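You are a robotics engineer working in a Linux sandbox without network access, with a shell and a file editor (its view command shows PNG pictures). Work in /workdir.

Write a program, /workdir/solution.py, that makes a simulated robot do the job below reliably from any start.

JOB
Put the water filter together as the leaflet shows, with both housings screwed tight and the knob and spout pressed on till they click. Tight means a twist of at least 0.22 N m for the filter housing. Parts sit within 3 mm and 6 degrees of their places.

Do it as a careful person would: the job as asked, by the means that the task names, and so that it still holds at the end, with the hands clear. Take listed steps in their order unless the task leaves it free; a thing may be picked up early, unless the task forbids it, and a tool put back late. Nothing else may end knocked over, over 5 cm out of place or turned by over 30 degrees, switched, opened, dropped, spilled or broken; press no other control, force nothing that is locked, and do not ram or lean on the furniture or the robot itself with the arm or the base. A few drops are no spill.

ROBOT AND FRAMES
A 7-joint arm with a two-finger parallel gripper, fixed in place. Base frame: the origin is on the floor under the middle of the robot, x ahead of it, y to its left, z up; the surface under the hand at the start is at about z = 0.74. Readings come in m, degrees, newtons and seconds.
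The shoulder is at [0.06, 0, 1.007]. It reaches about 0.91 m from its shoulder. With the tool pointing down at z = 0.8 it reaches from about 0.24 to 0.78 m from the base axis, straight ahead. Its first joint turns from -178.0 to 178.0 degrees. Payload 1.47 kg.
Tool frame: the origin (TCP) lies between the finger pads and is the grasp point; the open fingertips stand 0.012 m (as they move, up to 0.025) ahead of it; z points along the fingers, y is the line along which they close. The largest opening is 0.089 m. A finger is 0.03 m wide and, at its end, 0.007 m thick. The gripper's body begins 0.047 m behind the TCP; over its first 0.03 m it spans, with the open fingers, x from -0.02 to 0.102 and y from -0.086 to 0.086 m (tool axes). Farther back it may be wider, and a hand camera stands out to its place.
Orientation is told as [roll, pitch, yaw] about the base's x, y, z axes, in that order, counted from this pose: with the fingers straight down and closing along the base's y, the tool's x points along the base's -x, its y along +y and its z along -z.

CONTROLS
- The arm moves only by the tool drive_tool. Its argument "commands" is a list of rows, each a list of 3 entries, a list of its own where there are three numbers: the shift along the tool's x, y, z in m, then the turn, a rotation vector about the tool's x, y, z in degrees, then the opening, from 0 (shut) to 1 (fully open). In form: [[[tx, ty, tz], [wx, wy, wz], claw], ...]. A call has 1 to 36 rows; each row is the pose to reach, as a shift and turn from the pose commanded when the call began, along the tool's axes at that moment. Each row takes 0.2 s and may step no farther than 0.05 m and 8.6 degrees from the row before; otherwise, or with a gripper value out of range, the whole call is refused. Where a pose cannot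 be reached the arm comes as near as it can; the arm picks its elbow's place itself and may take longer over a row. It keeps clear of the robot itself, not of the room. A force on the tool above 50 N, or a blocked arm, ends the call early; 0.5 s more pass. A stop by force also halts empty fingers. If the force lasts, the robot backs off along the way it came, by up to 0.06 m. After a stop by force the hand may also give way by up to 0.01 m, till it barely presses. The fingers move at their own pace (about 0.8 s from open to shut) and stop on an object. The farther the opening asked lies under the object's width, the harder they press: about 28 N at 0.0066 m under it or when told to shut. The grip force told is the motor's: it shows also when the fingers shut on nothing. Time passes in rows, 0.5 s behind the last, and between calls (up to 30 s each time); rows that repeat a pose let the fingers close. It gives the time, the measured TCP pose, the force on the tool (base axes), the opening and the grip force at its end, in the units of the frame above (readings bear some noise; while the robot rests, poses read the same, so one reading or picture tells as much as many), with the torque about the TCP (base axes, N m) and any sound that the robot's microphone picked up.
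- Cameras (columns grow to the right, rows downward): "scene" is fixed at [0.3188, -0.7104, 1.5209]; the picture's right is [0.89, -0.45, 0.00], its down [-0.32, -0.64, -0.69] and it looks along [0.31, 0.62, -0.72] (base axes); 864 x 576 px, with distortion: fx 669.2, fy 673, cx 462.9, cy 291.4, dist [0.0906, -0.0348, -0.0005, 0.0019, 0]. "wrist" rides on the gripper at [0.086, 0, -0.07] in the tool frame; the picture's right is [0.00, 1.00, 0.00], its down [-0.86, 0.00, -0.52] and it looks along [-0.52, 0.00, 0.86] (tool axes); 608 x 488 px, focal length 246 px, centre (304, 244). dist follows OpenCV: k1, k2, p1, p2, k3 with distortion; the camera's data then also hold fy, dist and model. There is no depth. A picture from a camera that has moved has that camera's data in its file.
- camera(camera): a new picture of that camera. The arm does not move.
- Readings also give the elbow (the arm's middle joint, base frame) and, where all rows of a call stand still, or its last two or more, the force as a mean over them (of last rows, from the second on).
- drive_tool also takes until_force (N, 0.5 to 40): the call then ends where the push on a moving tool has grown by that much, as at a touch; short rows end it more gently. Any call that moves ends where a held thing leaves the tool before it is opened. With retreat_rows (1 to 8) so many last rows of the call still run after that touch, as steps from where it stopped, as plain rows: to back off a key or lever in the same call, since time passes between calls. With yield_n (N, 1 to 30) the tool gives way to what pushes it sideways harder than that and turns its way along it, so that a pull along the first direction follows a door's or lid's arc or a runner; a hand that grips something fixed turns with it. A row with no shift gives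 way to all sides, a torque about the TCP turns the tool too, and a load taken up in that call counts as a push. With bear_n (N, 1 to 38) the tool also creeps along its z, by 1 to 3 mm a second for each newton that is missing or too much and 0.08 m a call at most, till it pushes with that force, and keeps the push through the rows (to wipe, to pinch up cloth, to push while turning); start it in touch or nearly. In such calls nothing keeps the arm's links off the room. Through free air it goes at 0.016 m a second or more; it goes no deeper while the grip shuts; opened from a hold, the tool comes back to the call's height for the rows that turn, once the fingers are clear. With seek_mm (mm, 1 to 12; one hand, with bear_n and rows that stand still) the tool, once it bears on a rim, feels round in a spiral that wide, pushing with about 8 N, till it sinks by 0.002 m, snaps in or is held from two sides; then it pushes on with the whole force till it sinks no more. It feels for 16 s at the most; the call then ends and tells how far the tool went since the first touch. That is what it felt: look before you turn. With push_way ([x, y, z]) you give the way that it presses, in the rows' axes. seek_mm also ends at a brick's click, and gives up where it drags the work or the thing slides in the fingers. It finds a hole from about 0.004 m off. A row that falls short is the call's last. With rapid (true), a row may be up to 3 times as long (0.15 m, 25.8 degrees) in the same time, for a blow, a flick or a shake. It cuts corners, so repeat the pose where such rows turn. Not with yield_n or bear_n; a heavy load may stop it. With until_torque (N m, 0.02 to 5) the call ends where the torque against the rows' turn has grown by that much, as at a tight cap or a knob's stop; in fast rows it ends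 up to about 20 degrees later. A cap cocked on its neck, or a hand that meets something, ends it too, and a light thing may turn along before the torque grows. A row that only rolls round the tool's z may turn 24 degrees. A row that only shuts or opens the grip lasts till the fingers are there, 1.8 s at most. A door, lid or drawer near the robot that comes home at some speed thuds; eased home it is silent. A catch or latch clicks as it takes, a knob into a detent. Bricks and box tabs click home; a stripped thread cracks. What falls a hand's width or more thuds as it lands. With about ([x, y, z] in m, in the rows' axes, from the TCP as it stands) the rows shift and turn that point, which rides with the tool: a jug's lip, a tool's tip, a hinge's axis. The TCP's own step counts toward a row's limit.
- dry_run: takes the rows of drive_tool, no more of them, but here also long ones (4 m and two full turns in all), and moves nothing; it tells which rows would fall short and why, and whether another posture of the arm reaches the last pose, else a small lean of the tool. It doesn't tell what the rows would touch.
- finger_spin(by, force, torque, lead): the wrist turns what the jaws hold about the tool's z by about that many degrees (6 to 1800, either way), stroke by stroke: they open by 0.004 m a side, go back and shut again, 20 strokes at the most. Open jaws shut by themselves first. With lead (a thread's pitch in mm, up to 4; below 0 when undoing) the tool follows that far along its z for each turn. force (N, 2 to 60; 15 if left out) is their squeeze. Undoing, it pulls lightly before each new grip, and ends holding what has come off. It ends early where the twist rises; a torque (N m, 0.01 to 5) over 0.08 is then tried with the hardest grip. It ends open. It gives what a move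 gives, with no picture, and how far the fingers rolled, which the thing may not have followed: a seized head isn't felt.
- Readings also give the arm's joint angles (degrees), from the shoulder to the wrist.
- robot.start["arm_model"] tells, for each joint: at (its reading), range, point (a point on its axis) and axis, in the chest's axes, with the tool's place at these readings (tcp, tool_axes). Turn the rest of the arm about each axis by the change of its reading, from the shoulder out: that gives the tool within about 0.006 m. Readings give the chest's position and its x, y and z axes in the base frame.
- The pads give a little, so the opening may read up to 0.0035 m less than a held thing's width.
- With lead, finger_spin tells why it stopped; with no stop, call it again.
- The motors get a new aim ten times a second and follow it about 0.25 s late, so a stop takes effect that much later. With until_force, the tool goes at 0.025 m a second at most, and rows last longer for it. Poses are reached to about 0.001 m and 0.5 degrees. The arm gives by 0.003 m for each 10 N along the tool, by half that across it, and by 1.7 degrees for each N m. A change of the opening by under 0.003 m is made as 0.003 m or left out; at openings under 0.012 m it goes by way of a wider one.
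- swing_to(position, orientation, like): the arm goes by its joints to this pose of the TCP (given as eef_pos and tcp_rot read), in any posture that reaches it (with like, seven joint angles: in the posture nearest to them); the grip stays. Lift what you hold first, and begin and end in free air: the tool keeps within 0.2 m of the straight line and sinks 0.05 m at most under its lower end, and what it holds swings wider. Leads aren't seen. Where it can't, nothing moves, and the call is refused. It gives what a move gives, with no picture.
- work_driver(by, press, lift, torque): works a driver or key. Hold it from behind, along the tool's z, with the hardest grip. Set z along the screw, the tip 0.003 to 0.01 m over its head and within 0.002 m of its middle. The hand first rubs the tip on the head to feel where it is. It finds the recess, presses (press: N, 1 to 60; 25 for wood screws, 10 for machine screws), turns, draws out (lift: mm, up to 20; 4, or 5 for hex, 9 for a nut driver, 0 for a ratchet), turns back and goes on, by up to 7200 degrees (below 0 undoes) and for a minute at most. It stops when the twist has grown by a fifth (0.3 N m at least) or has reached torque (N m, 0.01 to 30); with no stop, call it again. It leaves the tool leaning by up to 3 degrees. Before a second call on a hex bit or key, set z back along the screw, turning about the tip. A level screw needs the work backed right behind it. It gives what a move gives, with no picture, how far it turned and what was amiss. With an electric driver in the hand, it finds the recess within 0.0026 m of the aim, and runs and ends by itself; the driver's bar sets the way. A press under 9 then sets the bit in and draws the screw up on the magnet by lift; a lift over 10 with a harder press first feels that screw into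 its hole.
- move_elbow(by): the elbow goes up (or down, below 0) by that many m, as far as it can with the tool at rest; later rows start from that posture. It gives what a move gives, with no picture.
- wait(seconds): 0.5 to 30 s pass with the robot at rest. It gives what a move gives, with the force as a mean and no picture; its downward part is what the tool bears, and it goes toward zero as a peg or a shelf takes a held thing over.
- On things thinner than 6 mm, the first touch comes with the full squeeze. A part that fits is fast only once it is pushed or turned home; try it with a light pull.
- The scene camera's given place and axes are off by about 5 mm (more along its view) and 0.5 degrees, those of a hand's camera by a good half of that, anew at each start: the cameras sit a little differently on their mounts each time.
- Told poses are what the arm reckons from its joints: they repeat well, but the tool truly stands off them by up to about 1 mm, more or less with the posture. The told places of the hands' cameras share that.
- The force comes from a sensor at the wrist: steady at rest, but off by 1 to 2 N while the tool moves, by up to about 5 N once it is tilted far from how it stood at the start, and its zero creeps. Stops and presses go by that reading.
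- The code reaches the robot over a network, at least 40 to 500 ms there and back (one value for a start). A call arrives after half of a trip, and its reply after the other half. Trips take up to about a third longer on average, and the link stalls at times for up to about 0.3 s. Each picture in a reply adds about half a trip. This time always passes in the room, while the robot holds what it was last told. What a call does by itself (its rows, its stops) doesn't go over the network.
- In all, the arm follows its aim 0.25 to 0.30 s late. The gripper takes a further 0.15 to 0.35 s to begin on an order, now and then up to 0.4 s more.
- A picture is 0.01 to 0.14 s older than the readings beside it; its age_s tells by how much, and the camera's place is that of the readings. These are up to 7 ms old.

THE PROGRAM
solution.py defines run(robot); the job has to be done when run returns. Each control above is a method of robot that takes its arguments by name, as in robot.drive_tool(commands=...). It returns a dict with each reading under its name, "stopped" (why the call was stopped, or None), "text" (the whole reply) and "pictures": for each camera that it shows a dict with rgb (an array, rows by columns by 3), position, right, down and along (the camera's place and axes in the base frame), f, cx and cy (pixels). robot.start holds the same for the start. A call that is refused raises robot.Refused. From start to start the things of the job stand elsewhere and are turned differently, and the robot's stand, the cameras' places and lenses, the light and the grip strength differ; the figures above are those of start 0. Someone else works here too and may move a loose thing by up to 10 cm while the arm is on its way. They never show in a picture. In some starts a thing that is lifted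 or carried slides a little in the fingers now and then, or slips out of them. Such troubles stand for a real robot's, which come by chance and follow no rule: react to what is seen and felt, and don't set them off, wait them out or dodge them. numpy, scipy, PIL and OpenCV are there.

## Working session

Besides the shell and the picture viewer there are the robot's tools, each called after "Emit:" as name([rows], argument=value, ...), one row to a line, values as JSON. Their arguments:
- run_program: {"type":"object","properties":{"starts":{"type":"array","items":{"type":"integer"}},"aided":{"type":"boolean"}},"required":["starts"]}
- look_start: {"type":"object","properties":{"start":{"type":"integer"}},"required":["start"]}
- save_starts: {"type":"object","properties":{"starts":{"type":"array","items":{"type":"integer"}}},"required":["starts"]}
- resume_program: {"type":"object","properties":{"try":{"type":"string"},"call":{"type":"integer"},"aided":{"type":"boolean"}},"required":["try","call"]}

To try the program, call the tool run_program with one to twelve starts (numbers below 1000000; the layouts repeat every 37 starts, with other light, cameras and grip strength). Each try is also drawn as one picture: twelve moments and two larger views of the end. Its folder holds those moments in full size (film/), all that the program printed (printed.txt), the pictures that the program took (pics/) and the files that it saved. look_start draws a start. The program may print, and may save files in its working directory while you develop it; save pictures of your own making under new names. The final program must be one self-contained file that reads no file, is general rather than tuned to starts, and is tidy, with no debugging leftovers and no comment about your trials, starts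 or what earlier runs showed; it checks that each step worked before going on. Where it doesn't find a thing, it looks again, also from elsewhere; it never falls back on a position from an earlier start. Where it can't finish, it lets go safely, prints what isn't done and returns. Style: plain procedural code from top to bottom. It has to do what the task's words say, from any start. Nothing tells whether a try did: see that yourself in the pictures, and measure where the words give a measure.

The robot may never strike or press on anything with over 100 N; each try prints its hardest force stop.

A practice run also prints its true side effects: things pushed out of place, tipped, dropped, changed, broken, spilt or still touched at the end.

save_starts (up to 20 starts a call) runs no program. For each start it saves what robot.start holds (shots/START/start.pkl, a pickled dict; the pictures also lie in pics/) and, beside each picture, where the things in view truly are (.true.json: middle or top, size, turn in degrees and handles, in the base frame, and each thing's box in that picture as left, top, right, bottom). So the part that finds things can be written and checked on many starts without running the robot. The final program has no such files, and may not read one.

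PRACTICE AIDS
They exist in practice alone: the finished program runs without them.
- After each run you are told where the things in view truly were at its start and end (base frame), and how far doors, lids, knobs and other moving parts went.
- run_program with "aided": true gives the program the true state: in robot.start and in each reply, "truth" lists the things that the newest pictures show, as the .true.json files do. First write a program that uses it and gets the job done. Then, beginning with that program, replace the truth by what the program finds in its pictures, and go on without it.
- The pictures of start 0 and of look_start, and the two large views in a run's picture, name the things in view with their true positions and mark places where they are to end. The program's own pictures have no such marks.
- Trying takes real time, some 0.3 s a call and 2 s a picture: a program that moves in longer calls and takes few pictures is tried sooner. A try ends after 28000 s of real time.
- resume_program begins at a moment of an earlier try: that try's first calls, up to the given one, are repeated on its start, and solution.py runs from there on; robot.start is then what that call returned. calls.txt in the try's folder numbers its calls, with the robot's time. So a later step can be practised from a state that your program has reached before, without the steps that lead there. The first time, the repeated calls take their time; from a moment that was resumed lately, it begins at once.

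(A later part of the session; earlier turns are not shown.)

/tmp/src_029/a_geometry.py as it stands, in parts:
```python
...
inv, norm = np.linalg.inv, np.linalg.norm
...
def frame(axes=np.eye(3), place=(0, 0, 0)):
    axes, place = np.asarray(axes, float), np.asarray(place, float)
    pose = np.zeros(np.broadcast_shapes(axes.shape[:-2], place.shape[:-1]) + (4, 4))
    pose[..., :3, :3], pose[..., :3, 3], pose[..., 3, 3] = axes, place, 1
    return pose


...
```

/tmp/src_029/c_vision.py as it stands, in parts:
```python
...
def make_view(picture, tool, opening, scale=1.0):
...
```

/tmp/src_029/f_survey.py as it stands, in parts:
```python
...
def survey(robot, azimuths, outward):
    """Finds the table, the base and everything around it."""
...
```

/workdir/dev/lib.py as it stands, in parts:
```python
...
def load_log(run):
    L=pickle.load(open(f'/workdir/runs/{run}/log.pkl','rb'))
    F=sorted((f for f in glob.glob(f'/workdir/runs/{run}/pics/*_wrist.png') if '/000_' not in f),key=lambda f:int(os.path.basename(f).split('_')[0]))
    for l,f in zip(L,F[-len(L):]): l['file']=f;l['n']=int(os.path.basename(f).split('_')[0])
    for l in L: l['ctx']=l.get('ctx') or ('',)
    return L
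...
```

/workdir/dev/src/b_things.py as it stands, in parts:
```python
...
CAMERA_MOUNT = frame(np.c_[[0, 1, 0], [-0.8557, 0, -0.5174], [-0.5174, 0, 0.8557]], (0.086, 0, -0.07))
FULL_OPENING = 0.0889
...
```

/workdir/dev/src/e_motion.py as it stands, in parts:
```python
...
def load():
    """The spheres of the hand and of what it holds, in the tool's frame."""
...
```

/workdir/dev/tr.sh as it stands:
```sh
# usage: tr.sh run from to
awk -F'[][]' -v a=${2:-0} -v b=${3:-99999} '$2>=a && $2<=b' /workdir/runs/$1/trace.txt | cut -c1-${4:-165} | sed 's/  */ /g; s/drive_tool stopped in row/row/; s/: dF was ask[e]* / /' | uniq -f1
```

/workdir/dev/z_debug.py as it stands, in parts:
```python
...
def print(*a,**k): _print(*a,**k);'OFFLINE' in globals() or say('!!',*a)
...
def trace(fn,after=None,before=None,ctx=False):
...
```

Emit:
run_program(starts=[24,25,26,27,28,29,30,31,32,33,34,35], aided=true)

```text
start 24: the program did not end by itself; ended at 78 s after 46 calls; force stops 0; side effects: none; picture: runs/031_start24/film.png
truly, at the start (base frame, m): sealing ring middle [0.54, -0.195, 0.754], turned -90.0 degrees; white filter cartridge middle [0.512, 0.331, 0.787], turned -112.0 degrees; sealing ring middle [0.54, -0.285, 0.754], turned -90.0 degrees; black filter cartridge middle [0.645, 0.236, 0.787], turned 175.0 degrees; filter housing middle [0.463, 0.414, 0.768], turned 42.0 degrees; filter housing middle [0.706, 0.095, 0.768], turned -16.0 degrees; spout middle [0.638, -0.183, 0.751], turned -105.0 degrees; tap knob middle [0.783, 0.109, 0.751], turned 135.0 degrees
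truly, at the end (base frame, m): sealing ring middle [0.54, -0.195, 0.754], turned -90.0 degrees; white filter cartridge middle [0.512, 0.331, 0.787], turned -112.0 degrees; sealing ring middle [0.54, -0.285, 0.754], turned -90.0 degrees; black filter cartridge middle [0.645, 0.236, 0.787], turned 175.0 degrees; filter housing middle [0.463, 0.414, 0.768], turned 42.0 degrees; filter housing middle [0.706, 0.095, 0.768], turned -16.0 degrees; spout middle [0.638, -0.183, 0.751], turned -105.0 degrees; tap knob middle [0.783, 0.109, 0.751], turned 135.0 degrees; leaflet middle [0.927, 0.113, 0.873], turned -91.0 degrees

start 25: the program ran to its end; ended at 1183 s after 507 calls; force stops 0; side effects: none; picture: runs/031_start25/film.png
truly, at the start (base frame, m): sealing ring middle [0.54, -0.295, 0.754], turned -90.0 degrees; white filter cartridge middle [0.617, 0.344, 0.787], turned 45.0 degrees; sealing ring middle [0.539, -0.383, 0.754], turned -89.0 degrees; black filter cartridge middle [0.685, -0.056, 0.787], turned 20.0 degrees; filter housing middle [0.458, -0.028, 0.768], turned 88.0 degrees; filter housing middle [0.52, 0.167, 0.768], turned -52.0 degrees; spout middle [0.737, -0.325, 0.751], turned -105.0 degrees; tap knob middle [0.476, -0.32, 0.751], turned -92.0 degrees
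truly, at the end (base frame, m): sealing ring middle [0.59, 0.042, 0.77], turned -90.0 degrees; white filter cartridge middle [0.59, 0.043, 0.83], turned 45.0 degrees; sealing ring middle [0.59, -0.046, 0.77], turned -92.0 degrees; black filter cartridge middle [0.59, -0.046, 0.83], turned 20.0 degrees; filter housing middle [0.59, -0.046, 0.839], turned -91.0 degrees; filter housing middle [0.59, 0.042, 0.839], turned 151.0 degrees; spout middle [0.587, -0.116, 0.831], turned -90.0 degrees; tap knob middle [0.572, -0.16, 0.779], turned -92.0 degrees
the filter is put together
cpu 119 pics 83

start 26: the program ran to its end; ended at 1124 s after 589 calls; force stops 0; side effects: none; picture: runs/031_start26/film.png
truly, at the start (base frame, m): sealing ring middle [0.589, -0.296, 0.754], turned -91.0 degrees; white filter cartridge middle [0.55, 0.065, 0.787], turned -97.0 degrees; sealing ring middle [0.59, -0.385, 0.754], turned -90.0 degrees; black filter cartridge middle [0.508, 0.208, 0.787], turned 80.0 degrees; filter housing middle [0.655, 0.173, 0.768], turned 105.0 degrees; filter housing middle [0.673, 0.338, 0.768], turned 31.0 degrees; spout middle [0.717, -0.266, 0.751], turned -66.0 degrees; tap knob middle [0.498, -0.07, 0.751], turned 52.0 degrees
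truly, at the end (base frame, m): sealing ring middle [0.639, 0.042, 0.77], turned -101.0 degrees; white filter cartridge middle [0.64, 0.041, 0.83], turned -92.0 degrees; sealing ring middle [0.64, -0.046, 0.77], turned -84.0 degrees; black filter cartridge middle [0.64, -0.046, 0.83], turned 75.0 degrees; filter housing middle [0.64, 0.042, 0.839], turned 116.0 degrees; filter housing middle [0.64, -0.046, 0.839], turned 4.0 degrees; spout middle [0.637, -0.116, 0.831], turned -90.0 degrees; tap knob middle [0.622, -0.16, 0.779], turned 47.0 degrees
trying again: stopped in row 4: the held thing left the tool; the commanded pose is now the measured one
the filter is put together
cpu 126 pics 91

start 27: the program ran to its end; ended at 3423 s after 836 calls; force stops 1, the hardest at 50 N; side effects: none; picture: runs/031_start27/film.png
truly, at the start (base frame, m): sealing ring middle [0.54, -0.195, 0.754], turned -90.0 degrees; white filter cartridge middle [0.614, 0.315, 0.787], turned 122.0 degrees; sealing ring middle [0.54, -0.285, 0.754], turned -90.0 degrees; black filter cartridge middle [0.365, 0.166, 0.787], turned 109.0 degrees; filter housing middle [0.727, 0.129, 0.768], turned 37.0 degrees; filter housing middle [0.517, 0.463, 0.768], turned -4.0 degrees; spout middle [0.652, -0.248, 0.751], turned 175.0 degrees; tap knob middle [0.693, -0.067, 0.751], turned 152.0 degrees
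truly, at the end (base frame, m): 
trying again: stopped in row 6: the held thing left the tool; the commanded pose is now the measured one
trying again: stopped in row 4: the held thing left the tool; the commanded pose is now the measured one
the filter is put together
cpu 146 pics 128

start 28: the program ran to its end; ended at 1222 s after 536 calls; force stops 0; side effects: none; picture: runs/031_start28/film.png
truly, at the start (base frame, m): sealing ring middle [0.54, -0.395, 0.754], turned -90.0 degrees; white filter cartridge middle [0.678, -0.202, 0.787], turned 107.0 degrees; sealing ring middle [0.54, -0.485, 0.754], turned -89.0 degrees; black filter cartridge middle [0.518, -0.045, 0.787], turned -118.0 degrees; filter housing middle [0.697, 0.063, 0.768], turned 118.0 degrees; filter housing middle [0.624, 0.276, 0.768], turned -35.0 degrees; spout middle [0.455, -0.195, 0.751], turned -77.0 degrees; tap knob middle [0.698, -0.278, 0.751], turned -103.0 degrees
truly, at the end (base frame, m): sealing ring middle [0.59, -0.058, 0.77], turned -97.0 degrees; white filter cartridge middle [0.59, -0.058, 0.83], turned 102.0 degrees; sealing ring middle [0.59, -0.145, 0.77], turned -97.0 degrees; black filter cartridge middle [0.59, -0.146, 0.83], turned -122.0 degrees; filter housing middle [0.59, -0.058, 0.839], turned 100.0 degrees; filter housing middle [0.59, -0.146, 0.839], turned -104.0 degrees; spout middle [0.587, -0.216, 0.831], turned -90.0 degrees; tap knob middle [0.572, -0.26, 0.779], turned -98.0 degrees
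the filter is put together
cpu 123 pics 87

start 29: the program did not end by itself; ended at 73 s after 45 calls; force stops 0; side effects: none; picture: runs/031_start29/film.png
truly, at the start (base frame, m): sealing ring middle [0.541, -0.198, 0.754], turned -87.0 degrees; white filter cartridge middle [0.693, 0.144, 0.787], turned 131.0 degrees; sealing ring middle [0.54, -0.285, 0.754], turned -90.0 degrees; black filter cartridge middle [0.494, 0.126, 0.787], turned 56.0 degrees; filter housing middle [0.494, 0.276, 0.768], turned 133.0 degrees; filter housing middle [0.643, 0.341, 0.768], turned -63.0 degrees; spout middle [0.657, 0.008, 0.75], turned 153.0 degrees; tap knob middle [0.514, -0.066, 0.751], turned -160.0 degrees
truly, at the end (base frame, m): sealing ring middle [0.541, -0.198, 0.754], turned -87.0 degrees; white filter cartridge middle [0.693, 0.144, 0.787], turned 131.0 degrees; sealing ring middle [0.54, -0.285, 0.754], turned -90.0 degrees; black filter cartridge middle [0.494, 0.126, 0.787], turned 56.0 degrees; filter housing middle [0.494, 0.276, 0.768], turned 133.0 degrees; filter housing middle [0.643, 0.341, 0.768], turned -63.0 degrees; spout middle [0.657, 0.008, 0.75], turned 153.0 degrees; tap knob middle [0.514, -0.066, 0.751], turned -160.0 degrees; leaflet middle [0.919, 0.166, 0.873], turned -81.0 degrees

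start 30: the program ran to its end; ended at 1054 s after 502 calls; force stops 0; side effects: none; picture: runs/031_start30/film.png
truly, at the start (base frame, m): sealing ring middle [0.541, -0.152, 0.754], turned -88.0 degrees; white filter cartridge middle [0.719, 0.164, 0.787], turned -157.0 degrees; sealing ring middle [0.54, -0.235, 0.754], turned -90.0 degrees; black filter cartridge middle [0.537, 0.49, 0.787], turned 158.0 degrees; filter housing middle [0.463, 0.352, 0.768], turned -85.0 degrees; filter housing middle [0.796, 0.451, 0.768], turned -22.0 degrees; spout middle [0.691, -0.251, 0.751], turned 129.0 degrees; tap knob middle [0.503, 0.12, 0.751], turned 24.0 degrees
truly, at the end (base frame, m): sealing ring middle [0.59, 0.193, 0.77], turned -89.0 degrees; white filter cartridge middle [0.591, 0.192, 0.83], turned -151.0 degrees; sealing ring middle [0.59, 0.104, 0.77], turned -84.0 degrees; black filter cartridge middle [0.589, 0.104, 0.83], turned 152.0 degrees; filter housing middle [0.59, 0.192, 0.839], turned 179.0 degrees; filter housing middle [0.59, 0.104, 0.839], turned -71.0 degrees; spout middle [0.587, 0.034, 0.831], turned -90.0 degrees; tap knob middle [0.572, -0.01, 0.779], turned 29.0 degrees
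the filter is put together
cpu 102 pics 79

start 31: the program ran to its end; ended at 1271 s after 679 calls; force stops 0; side effects: none; picture: runs/031_start31/film.png
truly, at the start (base frame, m): sealing ring middle [0.54, -0.145, 0.754], turned -90.0 degrees; white filter cartridge middle [0.508, 0.131, 0.787], turned 123.0 degrees; sealing ring middle [0.54, -0.235, 0.754], turned -90.0 degrees; black filter cartridge middle [0.581, 0.51, 0.787], turned -96.0 degrees; filter housing middle [0.433, 0.234, 0.768], turned 150.0 degrees; filter housing middle [0.689, 0.205, 0.768], turned -80.0 degrees; spout middle [0.758, -0.029, 0.751], turned -24.0 degrees; tap knob middle [0.683, -0.197, 0.751], turned 85.0 degrees
truly, at the end (base frame, m): sealing ring middle [0.591, 0.192, 0.77], turned -88.0 degrees; white filter cartridge middle [0.59, 0.192, 0.83], turned 118.0 degrees; sealing ring middle [0.59, 0.104, 0.77], turned -85.0 degrees; black filter cartridge middle [0.59, 0.105, 0.83], turned -91.0 degrees; filter housing middle [0.59, 0.104, 0.839], turned -106.0 degrees; filter housing middle [0.59, 0.192, 0.839], turned 110.0 degrees; spout middle [0.587, 0.034, 0.831], turned -90.0 degrees; tap knob middle [0.572, -0.01, 0.779], turned 87.0 degrees
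the knob does not go in, and is taken anew
the filter is put together
cpu 115 pics 83

start 32: the program ran to its end; ended at 1090 s after 493 calls; force stops 0; side effects: none; picture: runs/031_start32/film.png
truly, at the start (base frame, m): sealing ring middle [0.54, -0.245, 0.754], turned -90.0 degrees; white filter cartridge middle [0.747, 0.053, 0.787], turned -72.0 degrees; sealing ring middle [0.54, -0.335, 0.754], turned -90.0 degrees; black filter cartridge middle [0.433, 0.098, 0.787], turned -88.0 degrees; filter housing middle [0.682, -0.055, 0.768], turned 72.0 degrees; filter housing middle [0.577, 0.225, 0.768], turned -37.0 degrees; spout middle [0.699, -0.304, 0.751], turned 72.0 degrees; tap knob middle [0.571, -0.431, 0.751], turned 17.0 degrees
truly, at the end (base frame, m): sealing ring middle [0.59, 0.092, 0.77], turned -90.0 degrees; white filter cartridge middle [0.59, 0.092, 0.83], turned -72.0 degrees; sealing ring middle [0.59, 0.004, 0.77], turned -93.0 degrees; black filter cartridge middle [0.59, 0.004, 0.83], turned -84.0 degrees; filter housing middle [0.59, 0.004, 0.839], turned -90.0 degrees; filter housing middle [0.59, 0.092, 0.839], turned 109.0 degrees; spout middle [0.587, -0.066, 0.831], turned -91.0 degrees; tap knob middle [0.572, -0.11, 0.779], turned 11.0 degrees
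the filter is put together
cpu 108 pics 77

start 33: the program ran to its end; ended at 1400 s after 652 calls; force stops 0; side effects: none; picture: runs/031_start33/film.png
truly, at the start (base frame, m): sealing ring middle [0.32, -0.516, 0.754], turned -134.0 degrees; white filter cartridge middle [0.711, -0.447, 0.787], turned 9.0 degrees; sealing ring middle [0.251, -0.583, 0.754], turned -135.0 degrees; black filter cartridge middle [0.441, -0.14, 0.787], turned -22.0 degrees; filter housing middle [0.505, -0.278, 0.768], turned 172.0 degrees; filter housing middle [0.743, -0.276, 0.768], turned 70.0 degrees; spout middle [0.581, -0.423, 0.75], turned 96.0 degrees; tap knob middle [0.497, -0.707, 0.751], turned -136.0 degrees
truly, at the end (base frame, m): sealing ring middle [0.588, -0.317, 0.77], turned -132.0 degrees; white filter cartridge middle [0.588, -0.317, 0.83], turned 9.0 degrees; sealing ring middle [0.526, -0.379, 0.77], turned -117.0 degrees; black filter cartridge middle [0.527, -0.379, 0.83], turned -17.0 degrees; filter housing middle [0.588, -0.317, 0.839], turned 108.0 degrees; filter housing middle [0.526, -0.379, 0.839], turned -155.0 degrees; spout middle [0.474, -0.426, 0.831], turned -135.0 degrees; tap knob middle [0.433, -0.447, 0.779], turned -133.0 degrees
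trying again: the first ring has left the fingers
trying again: stopped in row 8: the held thing left the tool; the commanded pose is now the measured one
trying again: stopped in row 8: the held thing left the tool; the commanded pose is now the measured one
the filter is put together
cpu 154 pics 107

start 34: the program did not end by itself; ended at 84 s after 46 calls; force stops 0; side effects: none; picture: runs/031_start34/film.png
truly, at the start (base frame, m): sealing ring middle [0.54, -0.106, 0.754], turned -90.0 degrees; white filter cartridge middle [0.564, 0.505, 0.787], turned 67.0 degrees; sealing ring middle [0.54, -0.185, 0.754], turned -90.0 degrees; black filter cartridge middle [0.621, 0.433, 0.787], turned 149.0 degrees; filter housing middle [0.44, 0.465, 0.768], turned 150.0 degrees; filter housing middle [0.736, 0.448, 0.768], turned 85.0 degrees; spout middle [0.714, 0.002, 0.751], turned 24.0 degrees; tap knob middle [0.405, 0.144, 0.751], turned 75.0 degrees
truly, at the end (base frame, m): sealing ring middle [0.54, -0.106, 0.754], turned -90.0 degrees; white filter cartridge middle [0.564, 0.505, 0.787], turned 67.0 degrees; sealing ring middle [0.54, -0.185, 0.754], turned -90.0 degrees; black filter cartridge middle [0.621, 0.433, 0.787], turned 149.0 degrees; filter housing middle [0.44, 0.465, 0.768], turned 150.0 degrees; filter housing middle [0.736, 0.448, 0.768], turned 85.0 degrees; spout middle [0.714, 0.002, 0.751], turned 24.0 degrees; tap knob middle [0.405, 0.144, 0.751], turned 75.0 degrees; leaflet middle [0.931, 0.072, 0.873], turned -89.0 degrees

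start 35: the program ran to its end; ended at 1094 s after 500 calls; force stops 0; side effects: none; picture: runs/031_start35/film.png
truly, at the start (base frame, m): sealing ring middle [0.54, -0.395, 0.754], turned -90.0 degrees; white filter cartridge middle [0.759, 0.286, 0.787], turned 31.0 degrees; sealing ring middle [0.54, -0.485, 0.754], turned -90.0 degrees; black filter cartridge middle [0.732, -0.01, 0.787], turned 161.0 degrees; filter housing middle [0.581, 0.062, 0.768], turned -42.0 degrees; filter housing middle [0.734, 0.102, 0.768], turned -127.0 degrees; spout middle [0.716, -0.114, 0.751], turned -178.0 degrees; tap knob middle [0.441, -0.25, 0.751], turned 127.0 degrees
truly, at the end (base frame, m): sealing ring middle [0.59, -0.058, 0.77], turned -86.0 degrees; white filter cartridge middle [0.59, -0.057, 0.83], turned 28.0 degrees; sealing ring middle [0.59, -0.146, 0.77], turned -82.0 degrees; black filter cartridge middle [0.591, -0.146, 0.83], turned 156.0 degrees; filter housing middle [0.59, -0.058, 0.839], turned -103.0 degrees; filter housing middle [0.59, -0.146, 0.839], turned -111.0 degrees; spout middle [0.587, -0.216, 0.831], turned -90.0 degrees; tap knob middle [0.572, -0.26, 0.779], turned 127.0 degrees
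the filter is put together
cpu 113 pics 79
```

```bash
cd /workdir; for s in 24 29 34; do ls runs/031_start$s; cat runs/031_start$s/printed.txt; tail -3 runs/031_start$s/calls.txt; done; free -m; df -h /workdir /tmp | cat; ps aux --sort=-rss | head -5 | cut -c1-150; cat /sys/fs/cgroup/memory.max /sys/fs/cgroup/memory.peak /sys/fs/cgroup/memory.events 2>/dev/null
```

```text
calls.txt
film
film.png
pics
printed.txt
solution.py
44 77.0 s swing_to
45 78.2 s wait
46 78.3 s camera
calls.txt
film
film.png
pics
printed.txt
solution.py
43 71.4 s swing_to
44 72.5 s wait
45 72.6 s camera
calls.txt
film
film.png
pics
printed.txt
solution.py
44 82.5 s swing_to
45 83.7 s wait
46 83.9 s camera
               total        used        free      shared  buff/cache   available
Mem:            3984         357        3634          13         219        3627
Swap:              0           0           0
Filesystem      Size  Used Avail Use% Mounted on
/dev/vda        252G  4.7G   77G   6% /
/dev/vda        252G  4.7G   77G   6% /
USER       PID %CPU %MEM    VSZ   RSS TTY      STAT START   TIME COMMAND
root         1  0.4  0.3  66144 13716 ?        S<Ll 11:55   1:35 /process_api --firecracker-init --addr 0.0.0.0:2024 --max-ws-buffer-size 32768 --bloc
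agent    18503  0.0  0.1   7112  4216 ?        R    17:45   0:00 ps aux --sort=-rss
agent    18505  0.0  0.0   7696  3388 ?        S    17:45   0:00 cut -c1-150
```

```bash
cd /workdir && grep -n -E "!!|=====|above|50 N" runs/031_start27/trace.txt | cut -c1-190; awk 'NR>1{d=$2-p; if(d>25) print $0, d} {p=$2}' runs/031_start27/calls.txt | head -40
```

```text
13:[86] ===== ring True t=188
25:[129] ===== ring True t=267
47:[197] !! trying again: stopped in row 6: the held thing left the tool; the commanded pose is now the measured one
62:[254] ===== white cartridge True t=516
76:[293] ===== black cartridge True t=592
93:[361] ===== housing True t=810
166:[612]     finger_spin the force on the tool passed its limit at 50 N (the readings are from  {'fingers rolled': 60.0} z=0.924 F=[-9.7, 0.7, 17.4] w=0.0314
174:[642] ===== housing True t=3057
190:[708] ===== knob True t=3174
197:[733] !! trying again: stopped in row 4: the held thing left the tool; the commanded pose is now the measured one
219:[832] ===== spout True t=3413
220:[836] !! the filter is put together
221:[836] !! cpu 146 pics 128
349 743.7 s finger_spin 41.3
350 793.7 s finger_spin 50
408 950.4 s finger_spin 42
409 991.6 s finger_spin 41.2
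410 1033.6 s finger_spin 42
411 1075.7 s finger_spin 42.1
428 1147.5 s finger_spin 42.2
429 1189.3 s finger_spin 41.8
430 1230.8 s finger_spin 41.5
431 1272.9 s finger_spin 42.1
446 1338.7 s finger_spin 41.1
447 1380.2 s finger_spin 41.5
448 1421.5 s finger_spin 41.3
449 1464.5 s finger_spin 43
468 1539.3 s finger_spin 41.8
469 1582.3 s finger_spin 43
470 1623.7 s finger_spin 41.4
471 1665.8 s finger_spin 42.1
488 1735.9 s finger_spin 41.1
489 1777.8 s finger_spin 41.9
490 1819.8 s finger_spin 42
491 1861.8 s finger_spin 42
507 1929.0 s finger_spin 41.6
508 1971.5 s finger_spin 42.5
509 2012.8 s finger_spin 41.3
510 2054.4 s finger_spin 41.6
526 2123.1 s finger_spin 41.4
527 2165.0 s finger_spin 41.9
528 2207.2 s finger_spin 42.2
529 2248.9 s finger_spin 41.7
544 2314.8 s finger_spin 41.7
545 2356.7 s finger_spin 41.9
546 2398.5 s finger_spin 41.8
547 2440.2 s finger_spin 41.7
567 2506.4 s finger_spin 31.4
568 2546.9 s finger_spin 40.5
569 2588.4 s finger_spin 41.5
570 2628.9 s finger_spin 40.5
589 2705.7 s finger_spin 41.8
590 2748.5 s finger_spin 42.8
```

```bash
cd /workdir && dmesg 2>&1 | tail -5 | cut -c1-200; bash dev/tr.sh 031_start27 361 645 190 | cut -c1-170 | awk 'NR<32 || NR>60'
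```

```text
bash: line 184: dmesg: command not found
[361] inspect 2s second housing at [0.5902 0.1431 0.8352] tilt 0.8 
[361] is_at True [ 0.6 -0.6 0.8] 
[361] ===== housing True t=810
[370] inspect 2s first housing at [0.5209 0.463 0.7688] tilt 90.0 
[370] plan knob seat=False 1s cost 1.30 w 0.030/0.046 lean 0 tcp [ 0. 0. 30.8797] tilt 0 yz -0.00 xz -0.00 spare 0.086
[370] plan first housing seat=True 1s cost 1.06 w 0.056/0.072 lean 30 tcp [ 7.286 0. 94.1197] tilt 60 yz 0.00 xz 0.87 spare 0.180
[380] picked met 0.55 w 0.056 dz 0.5
[382] hold met 0.67/0.68 w 0.056 d [-0.4 0.1 -0.1 0. 0. -0. ] 
[382] place seat=True 0s tilt 30 yz -0.00 xz -0.50 spare 0.179
[387] hold met 0.66/0.76 w 0.0557 d [-3.1 0.1 1.4 -0. 0. 0. ] 
[391] row 18 z=0.8776 F=[-0.5, 0.2, 0.3] w=0.0557
[391] lowered True [ 0.1 -0.1 1.7] F [-0.5, 0.2, 0.3]
[402] inspect 2s first housing at [0.5908 0.0548 0.8349] tilt 0.3 
[402] is_at True [ 0.5 -0.8 0.2] 
[408] finger_spin {'fingers rolled': 540.0} z=0.9152 F=[0.0, 0.2, -0.1] w=0.048
[409] finger_spin {'fingers rolled': 540.0} z=0.9151 F=[-0.1, -0.1, 0.0] w=0.048
[410] finger_spin {'fingers rolled': 540.0} z=0.9174 F=[-0.1, 0.1, -0.1] w=0.048
[411] finger_spin {'fingers rolled': 540.0} z=0.9188 F=[-0.1, 0.0, -0.1] w=0.048
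[423] inspect 2s first housing at [0.591 0.0547 0.835 ] tilt 0.3 
[423] is_at True [ 0.6 -0.8 0.3] 
[428] finger_spin {'fingers rolled': 540.0} z=0.9144 F=[-0.2, 0.1, -0.2] w=0.0477
[429] finger_spin {'fingers rolled': 540.0} z=0.9151 F=[0.1, 0.2, -0.1] w=0.0477
[430] finger_spin {'fingers rolled': 540.0} z=0.9149 F=[0.0, 0.3, 0.1] w=0.0477
[431] finger_spin {'fingers rolled': 540.0} z=0.917 F=[0.0, 0.3, 0.0] w=0.0477
[441] inspect 2s first housing at [0.5906 0.0543 0.8349] tilt 0.2 
[441] is_at True [ 0.3 -0.9 0.2] 
[446] finger_spin {'fingers rolled': 540.0} z=0.9139 F=[0.2, 0.3, 0.1] w=0.0477
[447] finger_spin {'fingers rolled': 540.0} z=0.9139 F=[0.2, 0.2, 0.1] w=0.0477
[448] finger_spin {'fingers rolled': 540.0} z=0.9136 F=[0.1, 0.3, 0.2] w=0.0467
[449] finger_spin {'fingers rolled': 540.0} z=0.9148 F=[0.1, 0.0, 0.2] w=0.0477
[461] inspect 2s first housing at [0.5912 0.0553 0.8353] tilt 0.1 
[560] inspect 2s first housing at [0.5904 0.0546 0.8322] tilt 0.0 
[560] is_at True [ 0.1 -3.5 0.1] 
[567] finger_spin {'fingers rolled': 540.0} z=0.9125 F=[-0.5, 0.8, 0.5] w=0.0474
[568] finger_spin {'fingers rolled': 540.0} z=0.9126 F=[-0.6, 0.8, 0.3] w=0.0474
[569] finger_spin {'fingers rolled': 540.0} z=0.9128 F=[-0.5, 0.9, 0.3] w=0.0474
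[570] finger_spin {'fingers rolled': 540.0} z=0.9134 F=[-0.4, 0.8, 0.6] w=0.0474
[584] inspect 2s first housing at [0.5903 0.0543 0.8348] tilt 0.5 
[584] is_at True [ 0.3 -0.9 0.5] 
[589] finger_spin {'fingers rolled': 540.0} z=0.9142 F=[-0.4, 0.8, 0.5] w=0.0474
[590] finger_spin {'fingers rolled': 540.0} z=0.9136 F=[-0.4, 0.6, 0.4] w=0.0474
[591] finger_spin {'fingers rolled': 540.0} z=0.9142 F=[-0.3, 0.6, 0.7] w=0.0474
[592] finger_spin {'fingers rolled': 540.0} z=0.9162 F=[-0.3, 0.7, 0.8] w=0.0474
[604] inspect 2s first housing at [0.5902 0.0548 0.8354] tilt 0.2 
[604] is_at True [ 0.3 -0.4 0.2] 
[611] finger_spin {'fingers rolled': 540.0} z=0.9144 F=[-0.3, 0.8, 0.4] w=0.0474
[612] finger_spin the force on the tool passed its limit at 50 N (the readings are from {'fingers rolled': 60.0} z=0.924 F=[-9.7, 0.7, 17.4] w=0.0314
[613] finger_spin {'fingers rolled': 540.0} z=0.9192 F=[-0.3, 0.7, 0.8] w=0.0474
[614] finger_spin {'fingers rolled': 540.0} z=0.916 F=[-0.3, 0.6, 0.7] w=0.0474
[626] inspect 2s first housing at [0.5908 0.0549 0.8352] tilt 0.4 
[626] is_at True [ 0.5 -0.6 0.3] 
[631] finger_spin the twist at the wrist rose to the torque asked for {'fingers rolled': 2.0} z=0.9154 F=[-0.5, 0.6, 0.7] w=0.0474
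[642] inspect 2s first housing at [0.5909 0.0544 0.8351] tilt 0.4 
[642] is_at True [ 0.5 -0.6 0.3] 
[642] ===== housing True t=3057
```

```bash
cd /workdir && bash dev/tr.sh 031_start27 0 361 170 | grep -v "plan \(knob\|spout\)" | grep -v "row [0-9]" | cut -c1-150; bash dev/tr.sh 031_start28 250 340 150
```

```text
[46] survey 39s missing [] base [0.5903 0.0506 0.7409] 0.0
[56] inspect 1s second ring at [ 0.5407 -0.1947 0.7549] tilt 0.0 err [0.7 0.3 0.9] true tilt 0 yaw -90.0
[56] plan second ring seat=True 0s cost 0.59 w 0.011/0.022 lean 0 tcp [ 0. 22.4 27.8465] tilt 0 yz -0.00 xz -0.00 spare 0.204
[67] picked met 0.85 w 0.0099 dz -1.9
[69] hold met 0.82/0.84 w 0.0099 d [-1.6 0.7 1.7 -0.4 -1. -0. ] err [-0.4 -0.1 -0.9] true tilt 0 yaw -91.0
[69] place seat=True 0s tilt 1 yz -0.01 xz 0.02 spare 0.160
[73] hold met 0.82/0.82 w 0.0099 d [ 0.4 -0.1 -0.4 0.1 -0.1 0. ] err [-0.3 -0.4 -1. ] true tilt 2 yaw -86.0
[76] lowered True [-0.2 -0.1 -3.9] F [-0.4, -0.1, 0.5]
[86] inspect 1s second ring at [0.5904 0.1428 0.7709] tilt 0.0 err [0.4 0.8 0.9] true tilt 0 yaw -83.0
[86] is_at True [ 0.2 -0. 0.1] 
[86] ===== ring True t=188
[98] inspect 1s first ring at [ 0.54 -0.2853 0.7548] tilt 0.0 err [ 0. -0.3 0.8] true tilt 0 yaw -90.0
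[98] plan first ring seat=True 0s cost 0.53 w 0.011/0.022 lean 0 tcp [ 0. 22.4 27.8465] tilt 0 yz -0.00 xz -0.00 spare 0.168
[110] picked met 0.86 w 0.0099 dz -1.8
[112] hold met 0.82/0.82 w 0.0099 d [-0.1 0.3 -1.8 1.1 0.9 0. ] err [ 1.5 -0. 0.7] true tilt 0 yaw -92.0
[112] place seat=True 0s tilt 0 yz -0.00 xz 0.00 spare 0.176
[116] hold met 0.80/0.81 w 0.0099 d [-1.7 0.5 2.3 -0.7 -1.1 -0. ] err [0.9 0.6 0.3] true tilt 1 yaw -87.0
[119] lowered True [ 0.2 0.2 -2.7] F [-0.3, -0.2, 0.6]
[129] inspect 1s first ring at [0.5911 0.0546 0.7709] tilt 0.0 err [1.1 0.6 0.9] true tilt 0 yaw -84.0
[129] is_at True [0.6 0. 0.1] 
[129] ===== ring True t=267
[139] inspect 1s white cartridge at [0.6136 0.3153 0.7884] tilt 0.0 err [-0.4 0.3 1.4] true tilt 0 yaw 122.0
[139] plan second housing seat=False 2s cost 1.68 w 0.056/0.072 lean 70 tcp [ 5.2359 0. 46.6557] tilt 20 yz 0.00 xz -0.34 spare 0.091
[139] hemmed ['spout'] 5s
[151] inspect 2s spout at [ 0.649 -0.25 0.7502] tilt 93.9 err [-0.1 1.4 -1.1] true tilt 94 yaw 175.0
[161] picked met 0.53 w 0.0275 dz -1.5
[163] hold met 0.65/0.66 w 0.0275 d [-0.5 0. 0.2 0. 0. 0. ] err [-1.8 2.6 -0.3] true tilt 94 yaw 177.0
[163] place seat=False 0s tilt 4 yz -0.00 xz 0.06 spare 0.195
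[167] hold met 0.63/0.65 w 0.0275 d [ 1. 0. -2.1 0. -0. 0. ] err [-1.3 2.5 -0.6] true tilt 93 yaw 179.0
[171] lowered True [-0.1 -1.1 -2.2] F [0.2, -0.1, 0.5]
[184] inspect 1s white cartridge at [0.6139 0.3149 0.7884] tilt 0.0 err [-0.1 -0.1 1.4] true tilt 0 yaw 122.0
[184] plan second housing seat=False 2s cost 1.76 w 0.056/0.072 lean 70 tcp [ 5.2359 0. 46.6557] tilt 20 yz 0.00 xz -0.34 spare 0.091
[184] plan white cartridge seat=True 3s cost 0.01 w 0.038/0.054 lean 0 tcp [ 0. 0. 70.0413] tilt 0 yz -0.00 xz 0.00 spare 0.084
[194] picked met 0.75 w 0.0381 dz 0.2
[196] hold met 0.68/0.70 w 0.0381 d [ 0. 0.1 0. -0. 0. 0. ] err [-0.5 0.1 1.1] true tilt 0 yaw 122.0
[196] place seat=True 0s tilt 0 yz 0.00 xz 0.00 spare 0.165
[200] find_missing white cartridge ['white cartridge']
[222] inspect 4s white cartridge at [0.6534 0.3614 0.7597] tilt 90.0 err [0.4 0.4 0.7] true tilt 90 yaw 139.0
[222] plan second housing seat=False 2s cost 1.76 w 0.056/0.072 lean 70 tcp [ 5.2359 0. 46.6557] tilt 20 yz 0.00 xz -0.34 spare 0.090
[222] plan white cartridge seat=True 1s cost 1.37 w 0.038/0.054 lean 70 tcp [16.0136 0. 54.3285] tilt 20 yz -0.00 xz -0.34 spare 0.110
[231] picked met 0.82 w 0.0378 dz -0.4
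[233] hold met 0.74/0.78 w 0.0378 d [-0.4 0.1 0.1 0. -0. 0. ] err [-0.5 0.6 1. ] true tilt 90 yaw 139.0
[233] place seat=True 0s tilt 70 yz -0.00 xz 0.94 spare 0.175
[235] corrective swing [ 12. 3. -14. 1. 7. -6. -3.]
[238] hold met 0.75/0.75 w 0.0378 d [-0.6 0.1 0.6 0. 0. 0. ] err [0.3 0.9 1.8] true tilt 180 yaw -142.0
[242] lowered True [ 0. 0.1 -0.1] F [-0.4, 0.5, 0.6]
[254] inspect 2s white cartridge at [0.5908 0.1422 0.831 ] tilt 0.3 
[254] is_at True [0.7 0.1 0.3] 
[254] ===== white cartridge True t=516
[263] inspect 1s black cartridge at [0.3653 0.166 0.7884] tilt 0.0 
[263] plan second housing seat=False 2s cost 1.76 w 0.056/0.072 lean 70 tcp [ 5.2359 0. 46.6557] tilt 20 yz 0.00 xz -0.34 spare 0.090
[263] plan black cartridge seat=True 4s cost 0.29 w 0.038/0.054 lean 20 tcp [ 2.7503 0. 69.5563] tilt 20 yz 0.00 xz 0.34 spare 0.330
[272] picked met 0.87 w 0.0381 dz -0.0
[274] hold met 0.78/0.79 w 0.0381 d [0.3 0.2 0.3 0. 0. 0. ] 
[274] place seat=True 0s tilt 20 yz 0.00 xz 0.34 spare 0.185
[276] corrective swing [-14. 0. 16. 1. -5. -2. 3.]
[279] hold met 0.77/0.79 w 0.0381 d [ 0.3 0.2 0.3 0. -0. 0. ] 
[283] lowered True [ 0.2 -0.2 -0.2] F [0.0, 0.0, 0.4]
[293] inspect 1s black cartridge at [0.5911 0.0547 0.8306] tilt 0.4 
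[293] is_at True [ 0.9 -0.2 0.3] 
[293] ===== black cartridge True t=592
[302] track: lost rack
[302] inspect 2s second housing at [0.7291 0.1322 0.7688] tilt 90.0 
[302] plan second housing seat=True 1s cost 1.15 w 0.056/0.072 lean 50 tcp [11.1628 0. 41.8667] tilt 40 yz 0.00 xz 0.64 spare 0.134
[311] picked met 0.60 w 0.056 dz 0.2
[313] hold met 0.68/0.71 w 0.056 d [ 0. -0. -0.4 -0. -0. 0. ] 
[313] place seat=True 0s tilt 50 yz 0.00 xz -0.77 spare 0.136
[318] hold met 0.72/0.73 w 0.056 d [ 0.3 0.1 -0.8 -0. -0. 0. ] 
[322] lowered True [-0.2 -0.1 2. ] F [0.5, -0.1, -0.9]
[344] inspect 4s second housing at [0.5903 0.1427 0.8438] tilt 0.3 
[344] is_at False [0.2 8. 0.3] 
[349] finger_spin {'fingers rolled': 540.0} z=0.9203 F=[0.2, -0.1, -0.2] w=0.048
[350] finger_spin the twist at the wrist rose to the torque asked for {'fingers rolled': 520.0} z=0.9153 F=[0.1, 0.0, -0.2] w=0.048
[361] inspect 2s second housing at [0.5902 0.1431 0.8352] tilt 0.8 
[361] is_at True [ 0.6 -0.6 0.8] 
[361] ===== housing True t=810
[267] inspect 8s second housing at [0.7101 0.1343 0.7672] tilt 90.0 err [-0.2 0.9 -0.8] true tilt 90 yaw -17.0
[267] plan knob seat=False 0s cost 1.46 w 0.030/0.046 lean 0 tcp [ 0. 0. 30.8797] tilt 0 yz 0.00 xz 0.00 spare 0.027
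[267] plan spout seat=False 2s cost 0.40 w 0.028/0.044 lean 90 tcp [ 0. 17.7303 30.6667] tilt 4 yz -0.00 xz 0.06 spare 0.303
[267] plan second housing seat=True 1s cost 1.09 w 0.056/0.072 lean 50 tcp [11.1628 0. 78.6167] tilt 40 yz 0.00 xz -0.64 spare 0.120
[277] picked met 0.65 w 0.0549 dz 0.1
[279] hold met 0.68/0.68 w 0.0549 d [-0.6 0.2 -0.4 0. 0. 0. ] err [ 0.5 2. -0.7] true tilt 90 yaw -16.0
[279] place seat=True 0s tilt 50 yz -0.00 xz 0.77 spare 0.277
[280] corrective swing [ 19. -1. -20. -0. 3. 1. -2.]
[282] corrective swing [ 35. -0. -35. -0. 1. -0. -0.]
[285] hold met 0.66/0.67 w 0.0549 d [-0.5 0.3 -0.4 0. -0. 0. ] err [ 0.8 -0.1 -2.5] true tilt 0 yaw 102.0
[289] row 19 z=0.8578 F=[0.2, 0.3, -0.2] w=0.0549
[289] lowered True [ 0.4 -0.4 -0.8] F [0.2, 0.3, -0.2]
[300] inspect 3s second housing at [ 0.5905 -0.0575 0.8425] tilt 0.1 err [ 0.3 0.5 -1.9] true tilt 0 yaw 102.0
[300] is_at False [0.4 8.3 0.1] 
[306] finger_spin {'fingers rolled': 540.0} z=0.9174 F=[0.6, 0.7, 0.1] w=0.0476
[307] finger_spin {'fingers rolled': 540.0} z=0.913 F=[0.6, 0.4, 0.4] w=0.0472
[308] finger_spin the twist at the wrist rose to the torque asked for {'fingers rolled': 1.0} z=0.9132 F=[0.3, 0.4, 0.2] w=0.0472
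[319] inspect 2s second housing at [ 0.5903 -0.0574 0.8336] tilt 0.4 err [ 0.1 0.6 -1.8] true tilt 0 yaw 100.0
[319] is_at True [ 0.4 -0.6 0.3] 
[319] ===== housing True t=723
[328] inspect 2s first housing at [0.6272 0.2738 0.7672] tilt 90.0 err [ 0.3 -0. -0.8] true tilt 90 yaw -35.0
[328] plan knob seat=False 1s cost 1.46 w 0.030/0.046 lean 0 tcp [ 0. 0. 30.8797] tilt 0 yz -0.00 xz -0.00 spare 0.027
[328] plan spout seat=False 2s cost 0.40 w 0.028/0.044 lean 90 tcp [ 0. 17.7303 30.6667] tilt 4 yz -0.00 xz 0.06 spare 0.303
[328] plan first housing seat=True 1s cost 1.06 w 0.056/0.072 lean 30 tcp [ 7.286 0. 94.1197] tilt 60 yz 0.00 xz 0.87 spare 0.159
[339] picked met 0.56 w 0.056 dz -0.4
```

View /workdir/runs/031_start27/film.png

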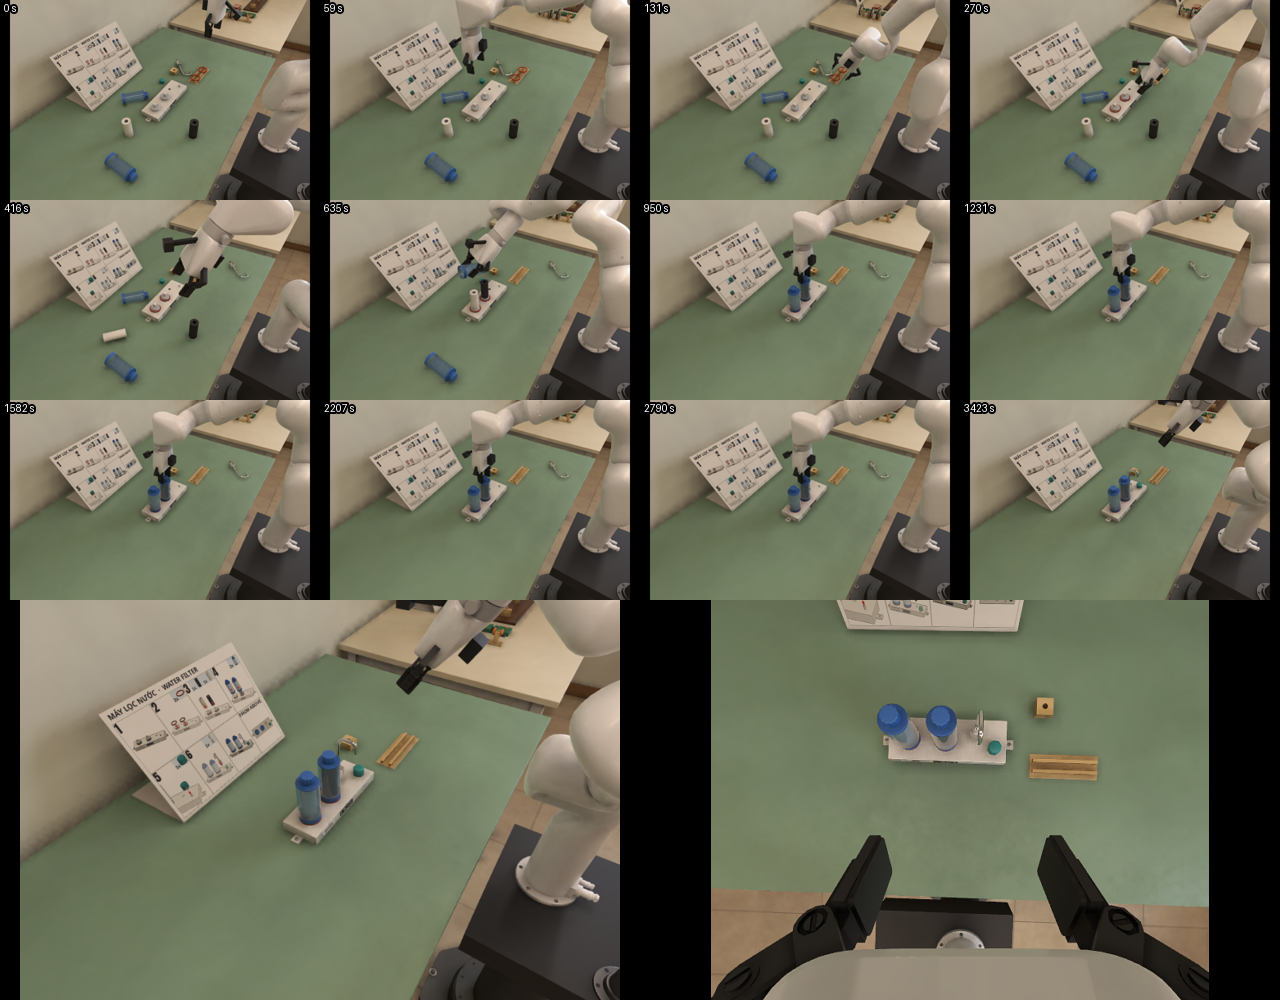

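```bash
cd /workdir && cat > /tmp/t47.py <<'E'
exec(open('/workdir/dev/lib.py').read())
L=load_log('031_start27')
for l in L:
    if 225<l['call']<265: print(l['call'],None if l['truth'] is None else [(t['name'][:7],t['tilt']) for t in l['truth']])
for run in sorted(os.listdir('runs')):
    if run[:3] not in('019','024','029','030','031') or not os.path.exists(f'runs/{run}/log.pkl'): continue
    L=load_log(run);e=[l['call'] for l in L if not l['truth']]
    up=sorted({t['name'] for l in L for t in l['truth'] or [] if t['tilt']>170})
    if e or up: print(run,'empty',e[:3],len(e),'upside',up,[ (t['name'][:9],t['tilt']) for t in L[-1]['truth'] or [] if t['tilt']>170])
E
python3 /tmp/t47.py; ls runs/031_start24/pics | head -5; cat runs/031_start24/pics/$(ls runs/031_start24/pics | grep json | tail -1) | head -c 600
```

```text
227 [('sealing', 0), ('white f', 90), ('sealing', 0), ('black f', 0), ('filter ', 90), ('filter ', 90), ('spout', 94), ('tap kno', 0), ('leaflet', 0)]
233 [('sealing', 0), ('white f', 90), ('sealing', 0), ('black f', 0), ('filter ', 90), ('filter ', 90), ('spout', 94), ('tap kno', 0), ('leaflet', 0)]
238 [('sealing', 0), ('white f', 180), ('sealing', 0), ('black f', 0), ('filter ', 90), ('filter ', 90), ('spout', 94), ('tap kno', 0), ('leaflet', 0)]
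249 []
254 []
259 []
263 []
019_start21 empty [] 0 upside ['sealing ring'] [('sealing r', 180)]
024_start8 empty [215, 219, 278] 6 upside ['sealing ring'] [('sealing r', 180)]
029_start22 empty [] 0 upside ['tap knob'] []
030_start19 empty [79, 82, 85] 7 upside ['sealing ring'] [('sealing r', 180)]
031_start27 empty [249, 254, 259] 82 upside ['white filter cartridge'] []
000_scene.json
000_scene.png
000_wrist.json
000_wrist.png
003_wrist.json
{"position": [0.5103, -0.0618, 0.8913], "right": [-0.4745, 0.8802, 0.014], "down": [0.5925, 0.3076, 0.7445], "along": [0.6509, 0.3616, -0.6675], "f": 246.3, "cx": 304.0, "cy": 244.0, "age_s": 0.024}
```

```bash
cd /workdir && cat > /tmp/t48.py <<'E'
exec(open('/workdir/dev/lib.py').read())
import resource,json
run=sys.argv[1]
F=sorted(glob.glob(f'runs/{run}/pics/*_wrist.png'))[1:];V=[]
for f in F:
    j=json.load(open(f[:-3]+'json'));cam=frame(np.c_[j['right'],j['down'],j['along']],j['position'])
    V.append(make_view(dict(j,rgb=cv2.imread(f)[...,::-1].copy()),cam@inv(CAMERA_MOUNT),FULL_OPENING))
def rss(t): _print(t,resource.getrusage(resource.RUSAGE_SELF).ru_maxrss//1024,'MB',round(time.process_time()),flush=True)
rss(len(V))
overview=lambda *a:V[:-8]
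it=iter([V[-8:-4],V[-4:]]);close_views=lambda *a,**k:next(it)
trace('locate',lambda r,b,t,n,*a:rss((n,r)));trace('calibrate',lambda *a:rss('cal'))
survey(None,0,0);rss('end')
E
python3 /tmp/t48.py 031_start24
```

```text
12 331 MB 1
cal 648 MB 13
('leaflet', np.True_) 648 MB 15
('rack', np.True_) 648 MB 15
('block', np.True_) 648 MB 16
('first housing', np.True_) 648 MB 19
('second housing', np.True_) 648 MB 22
('knob', np.True_) 648 MB 22
('first ring', np.True_) 648 MB 23
('second ring', np.True_) 648 MB 24
('black cartridge', np.True_) 648 MB 25
('white cartridge', np.True_) 648 MB 26
('spout', np.True_) 648 MB 28
end 648 MB 31
```

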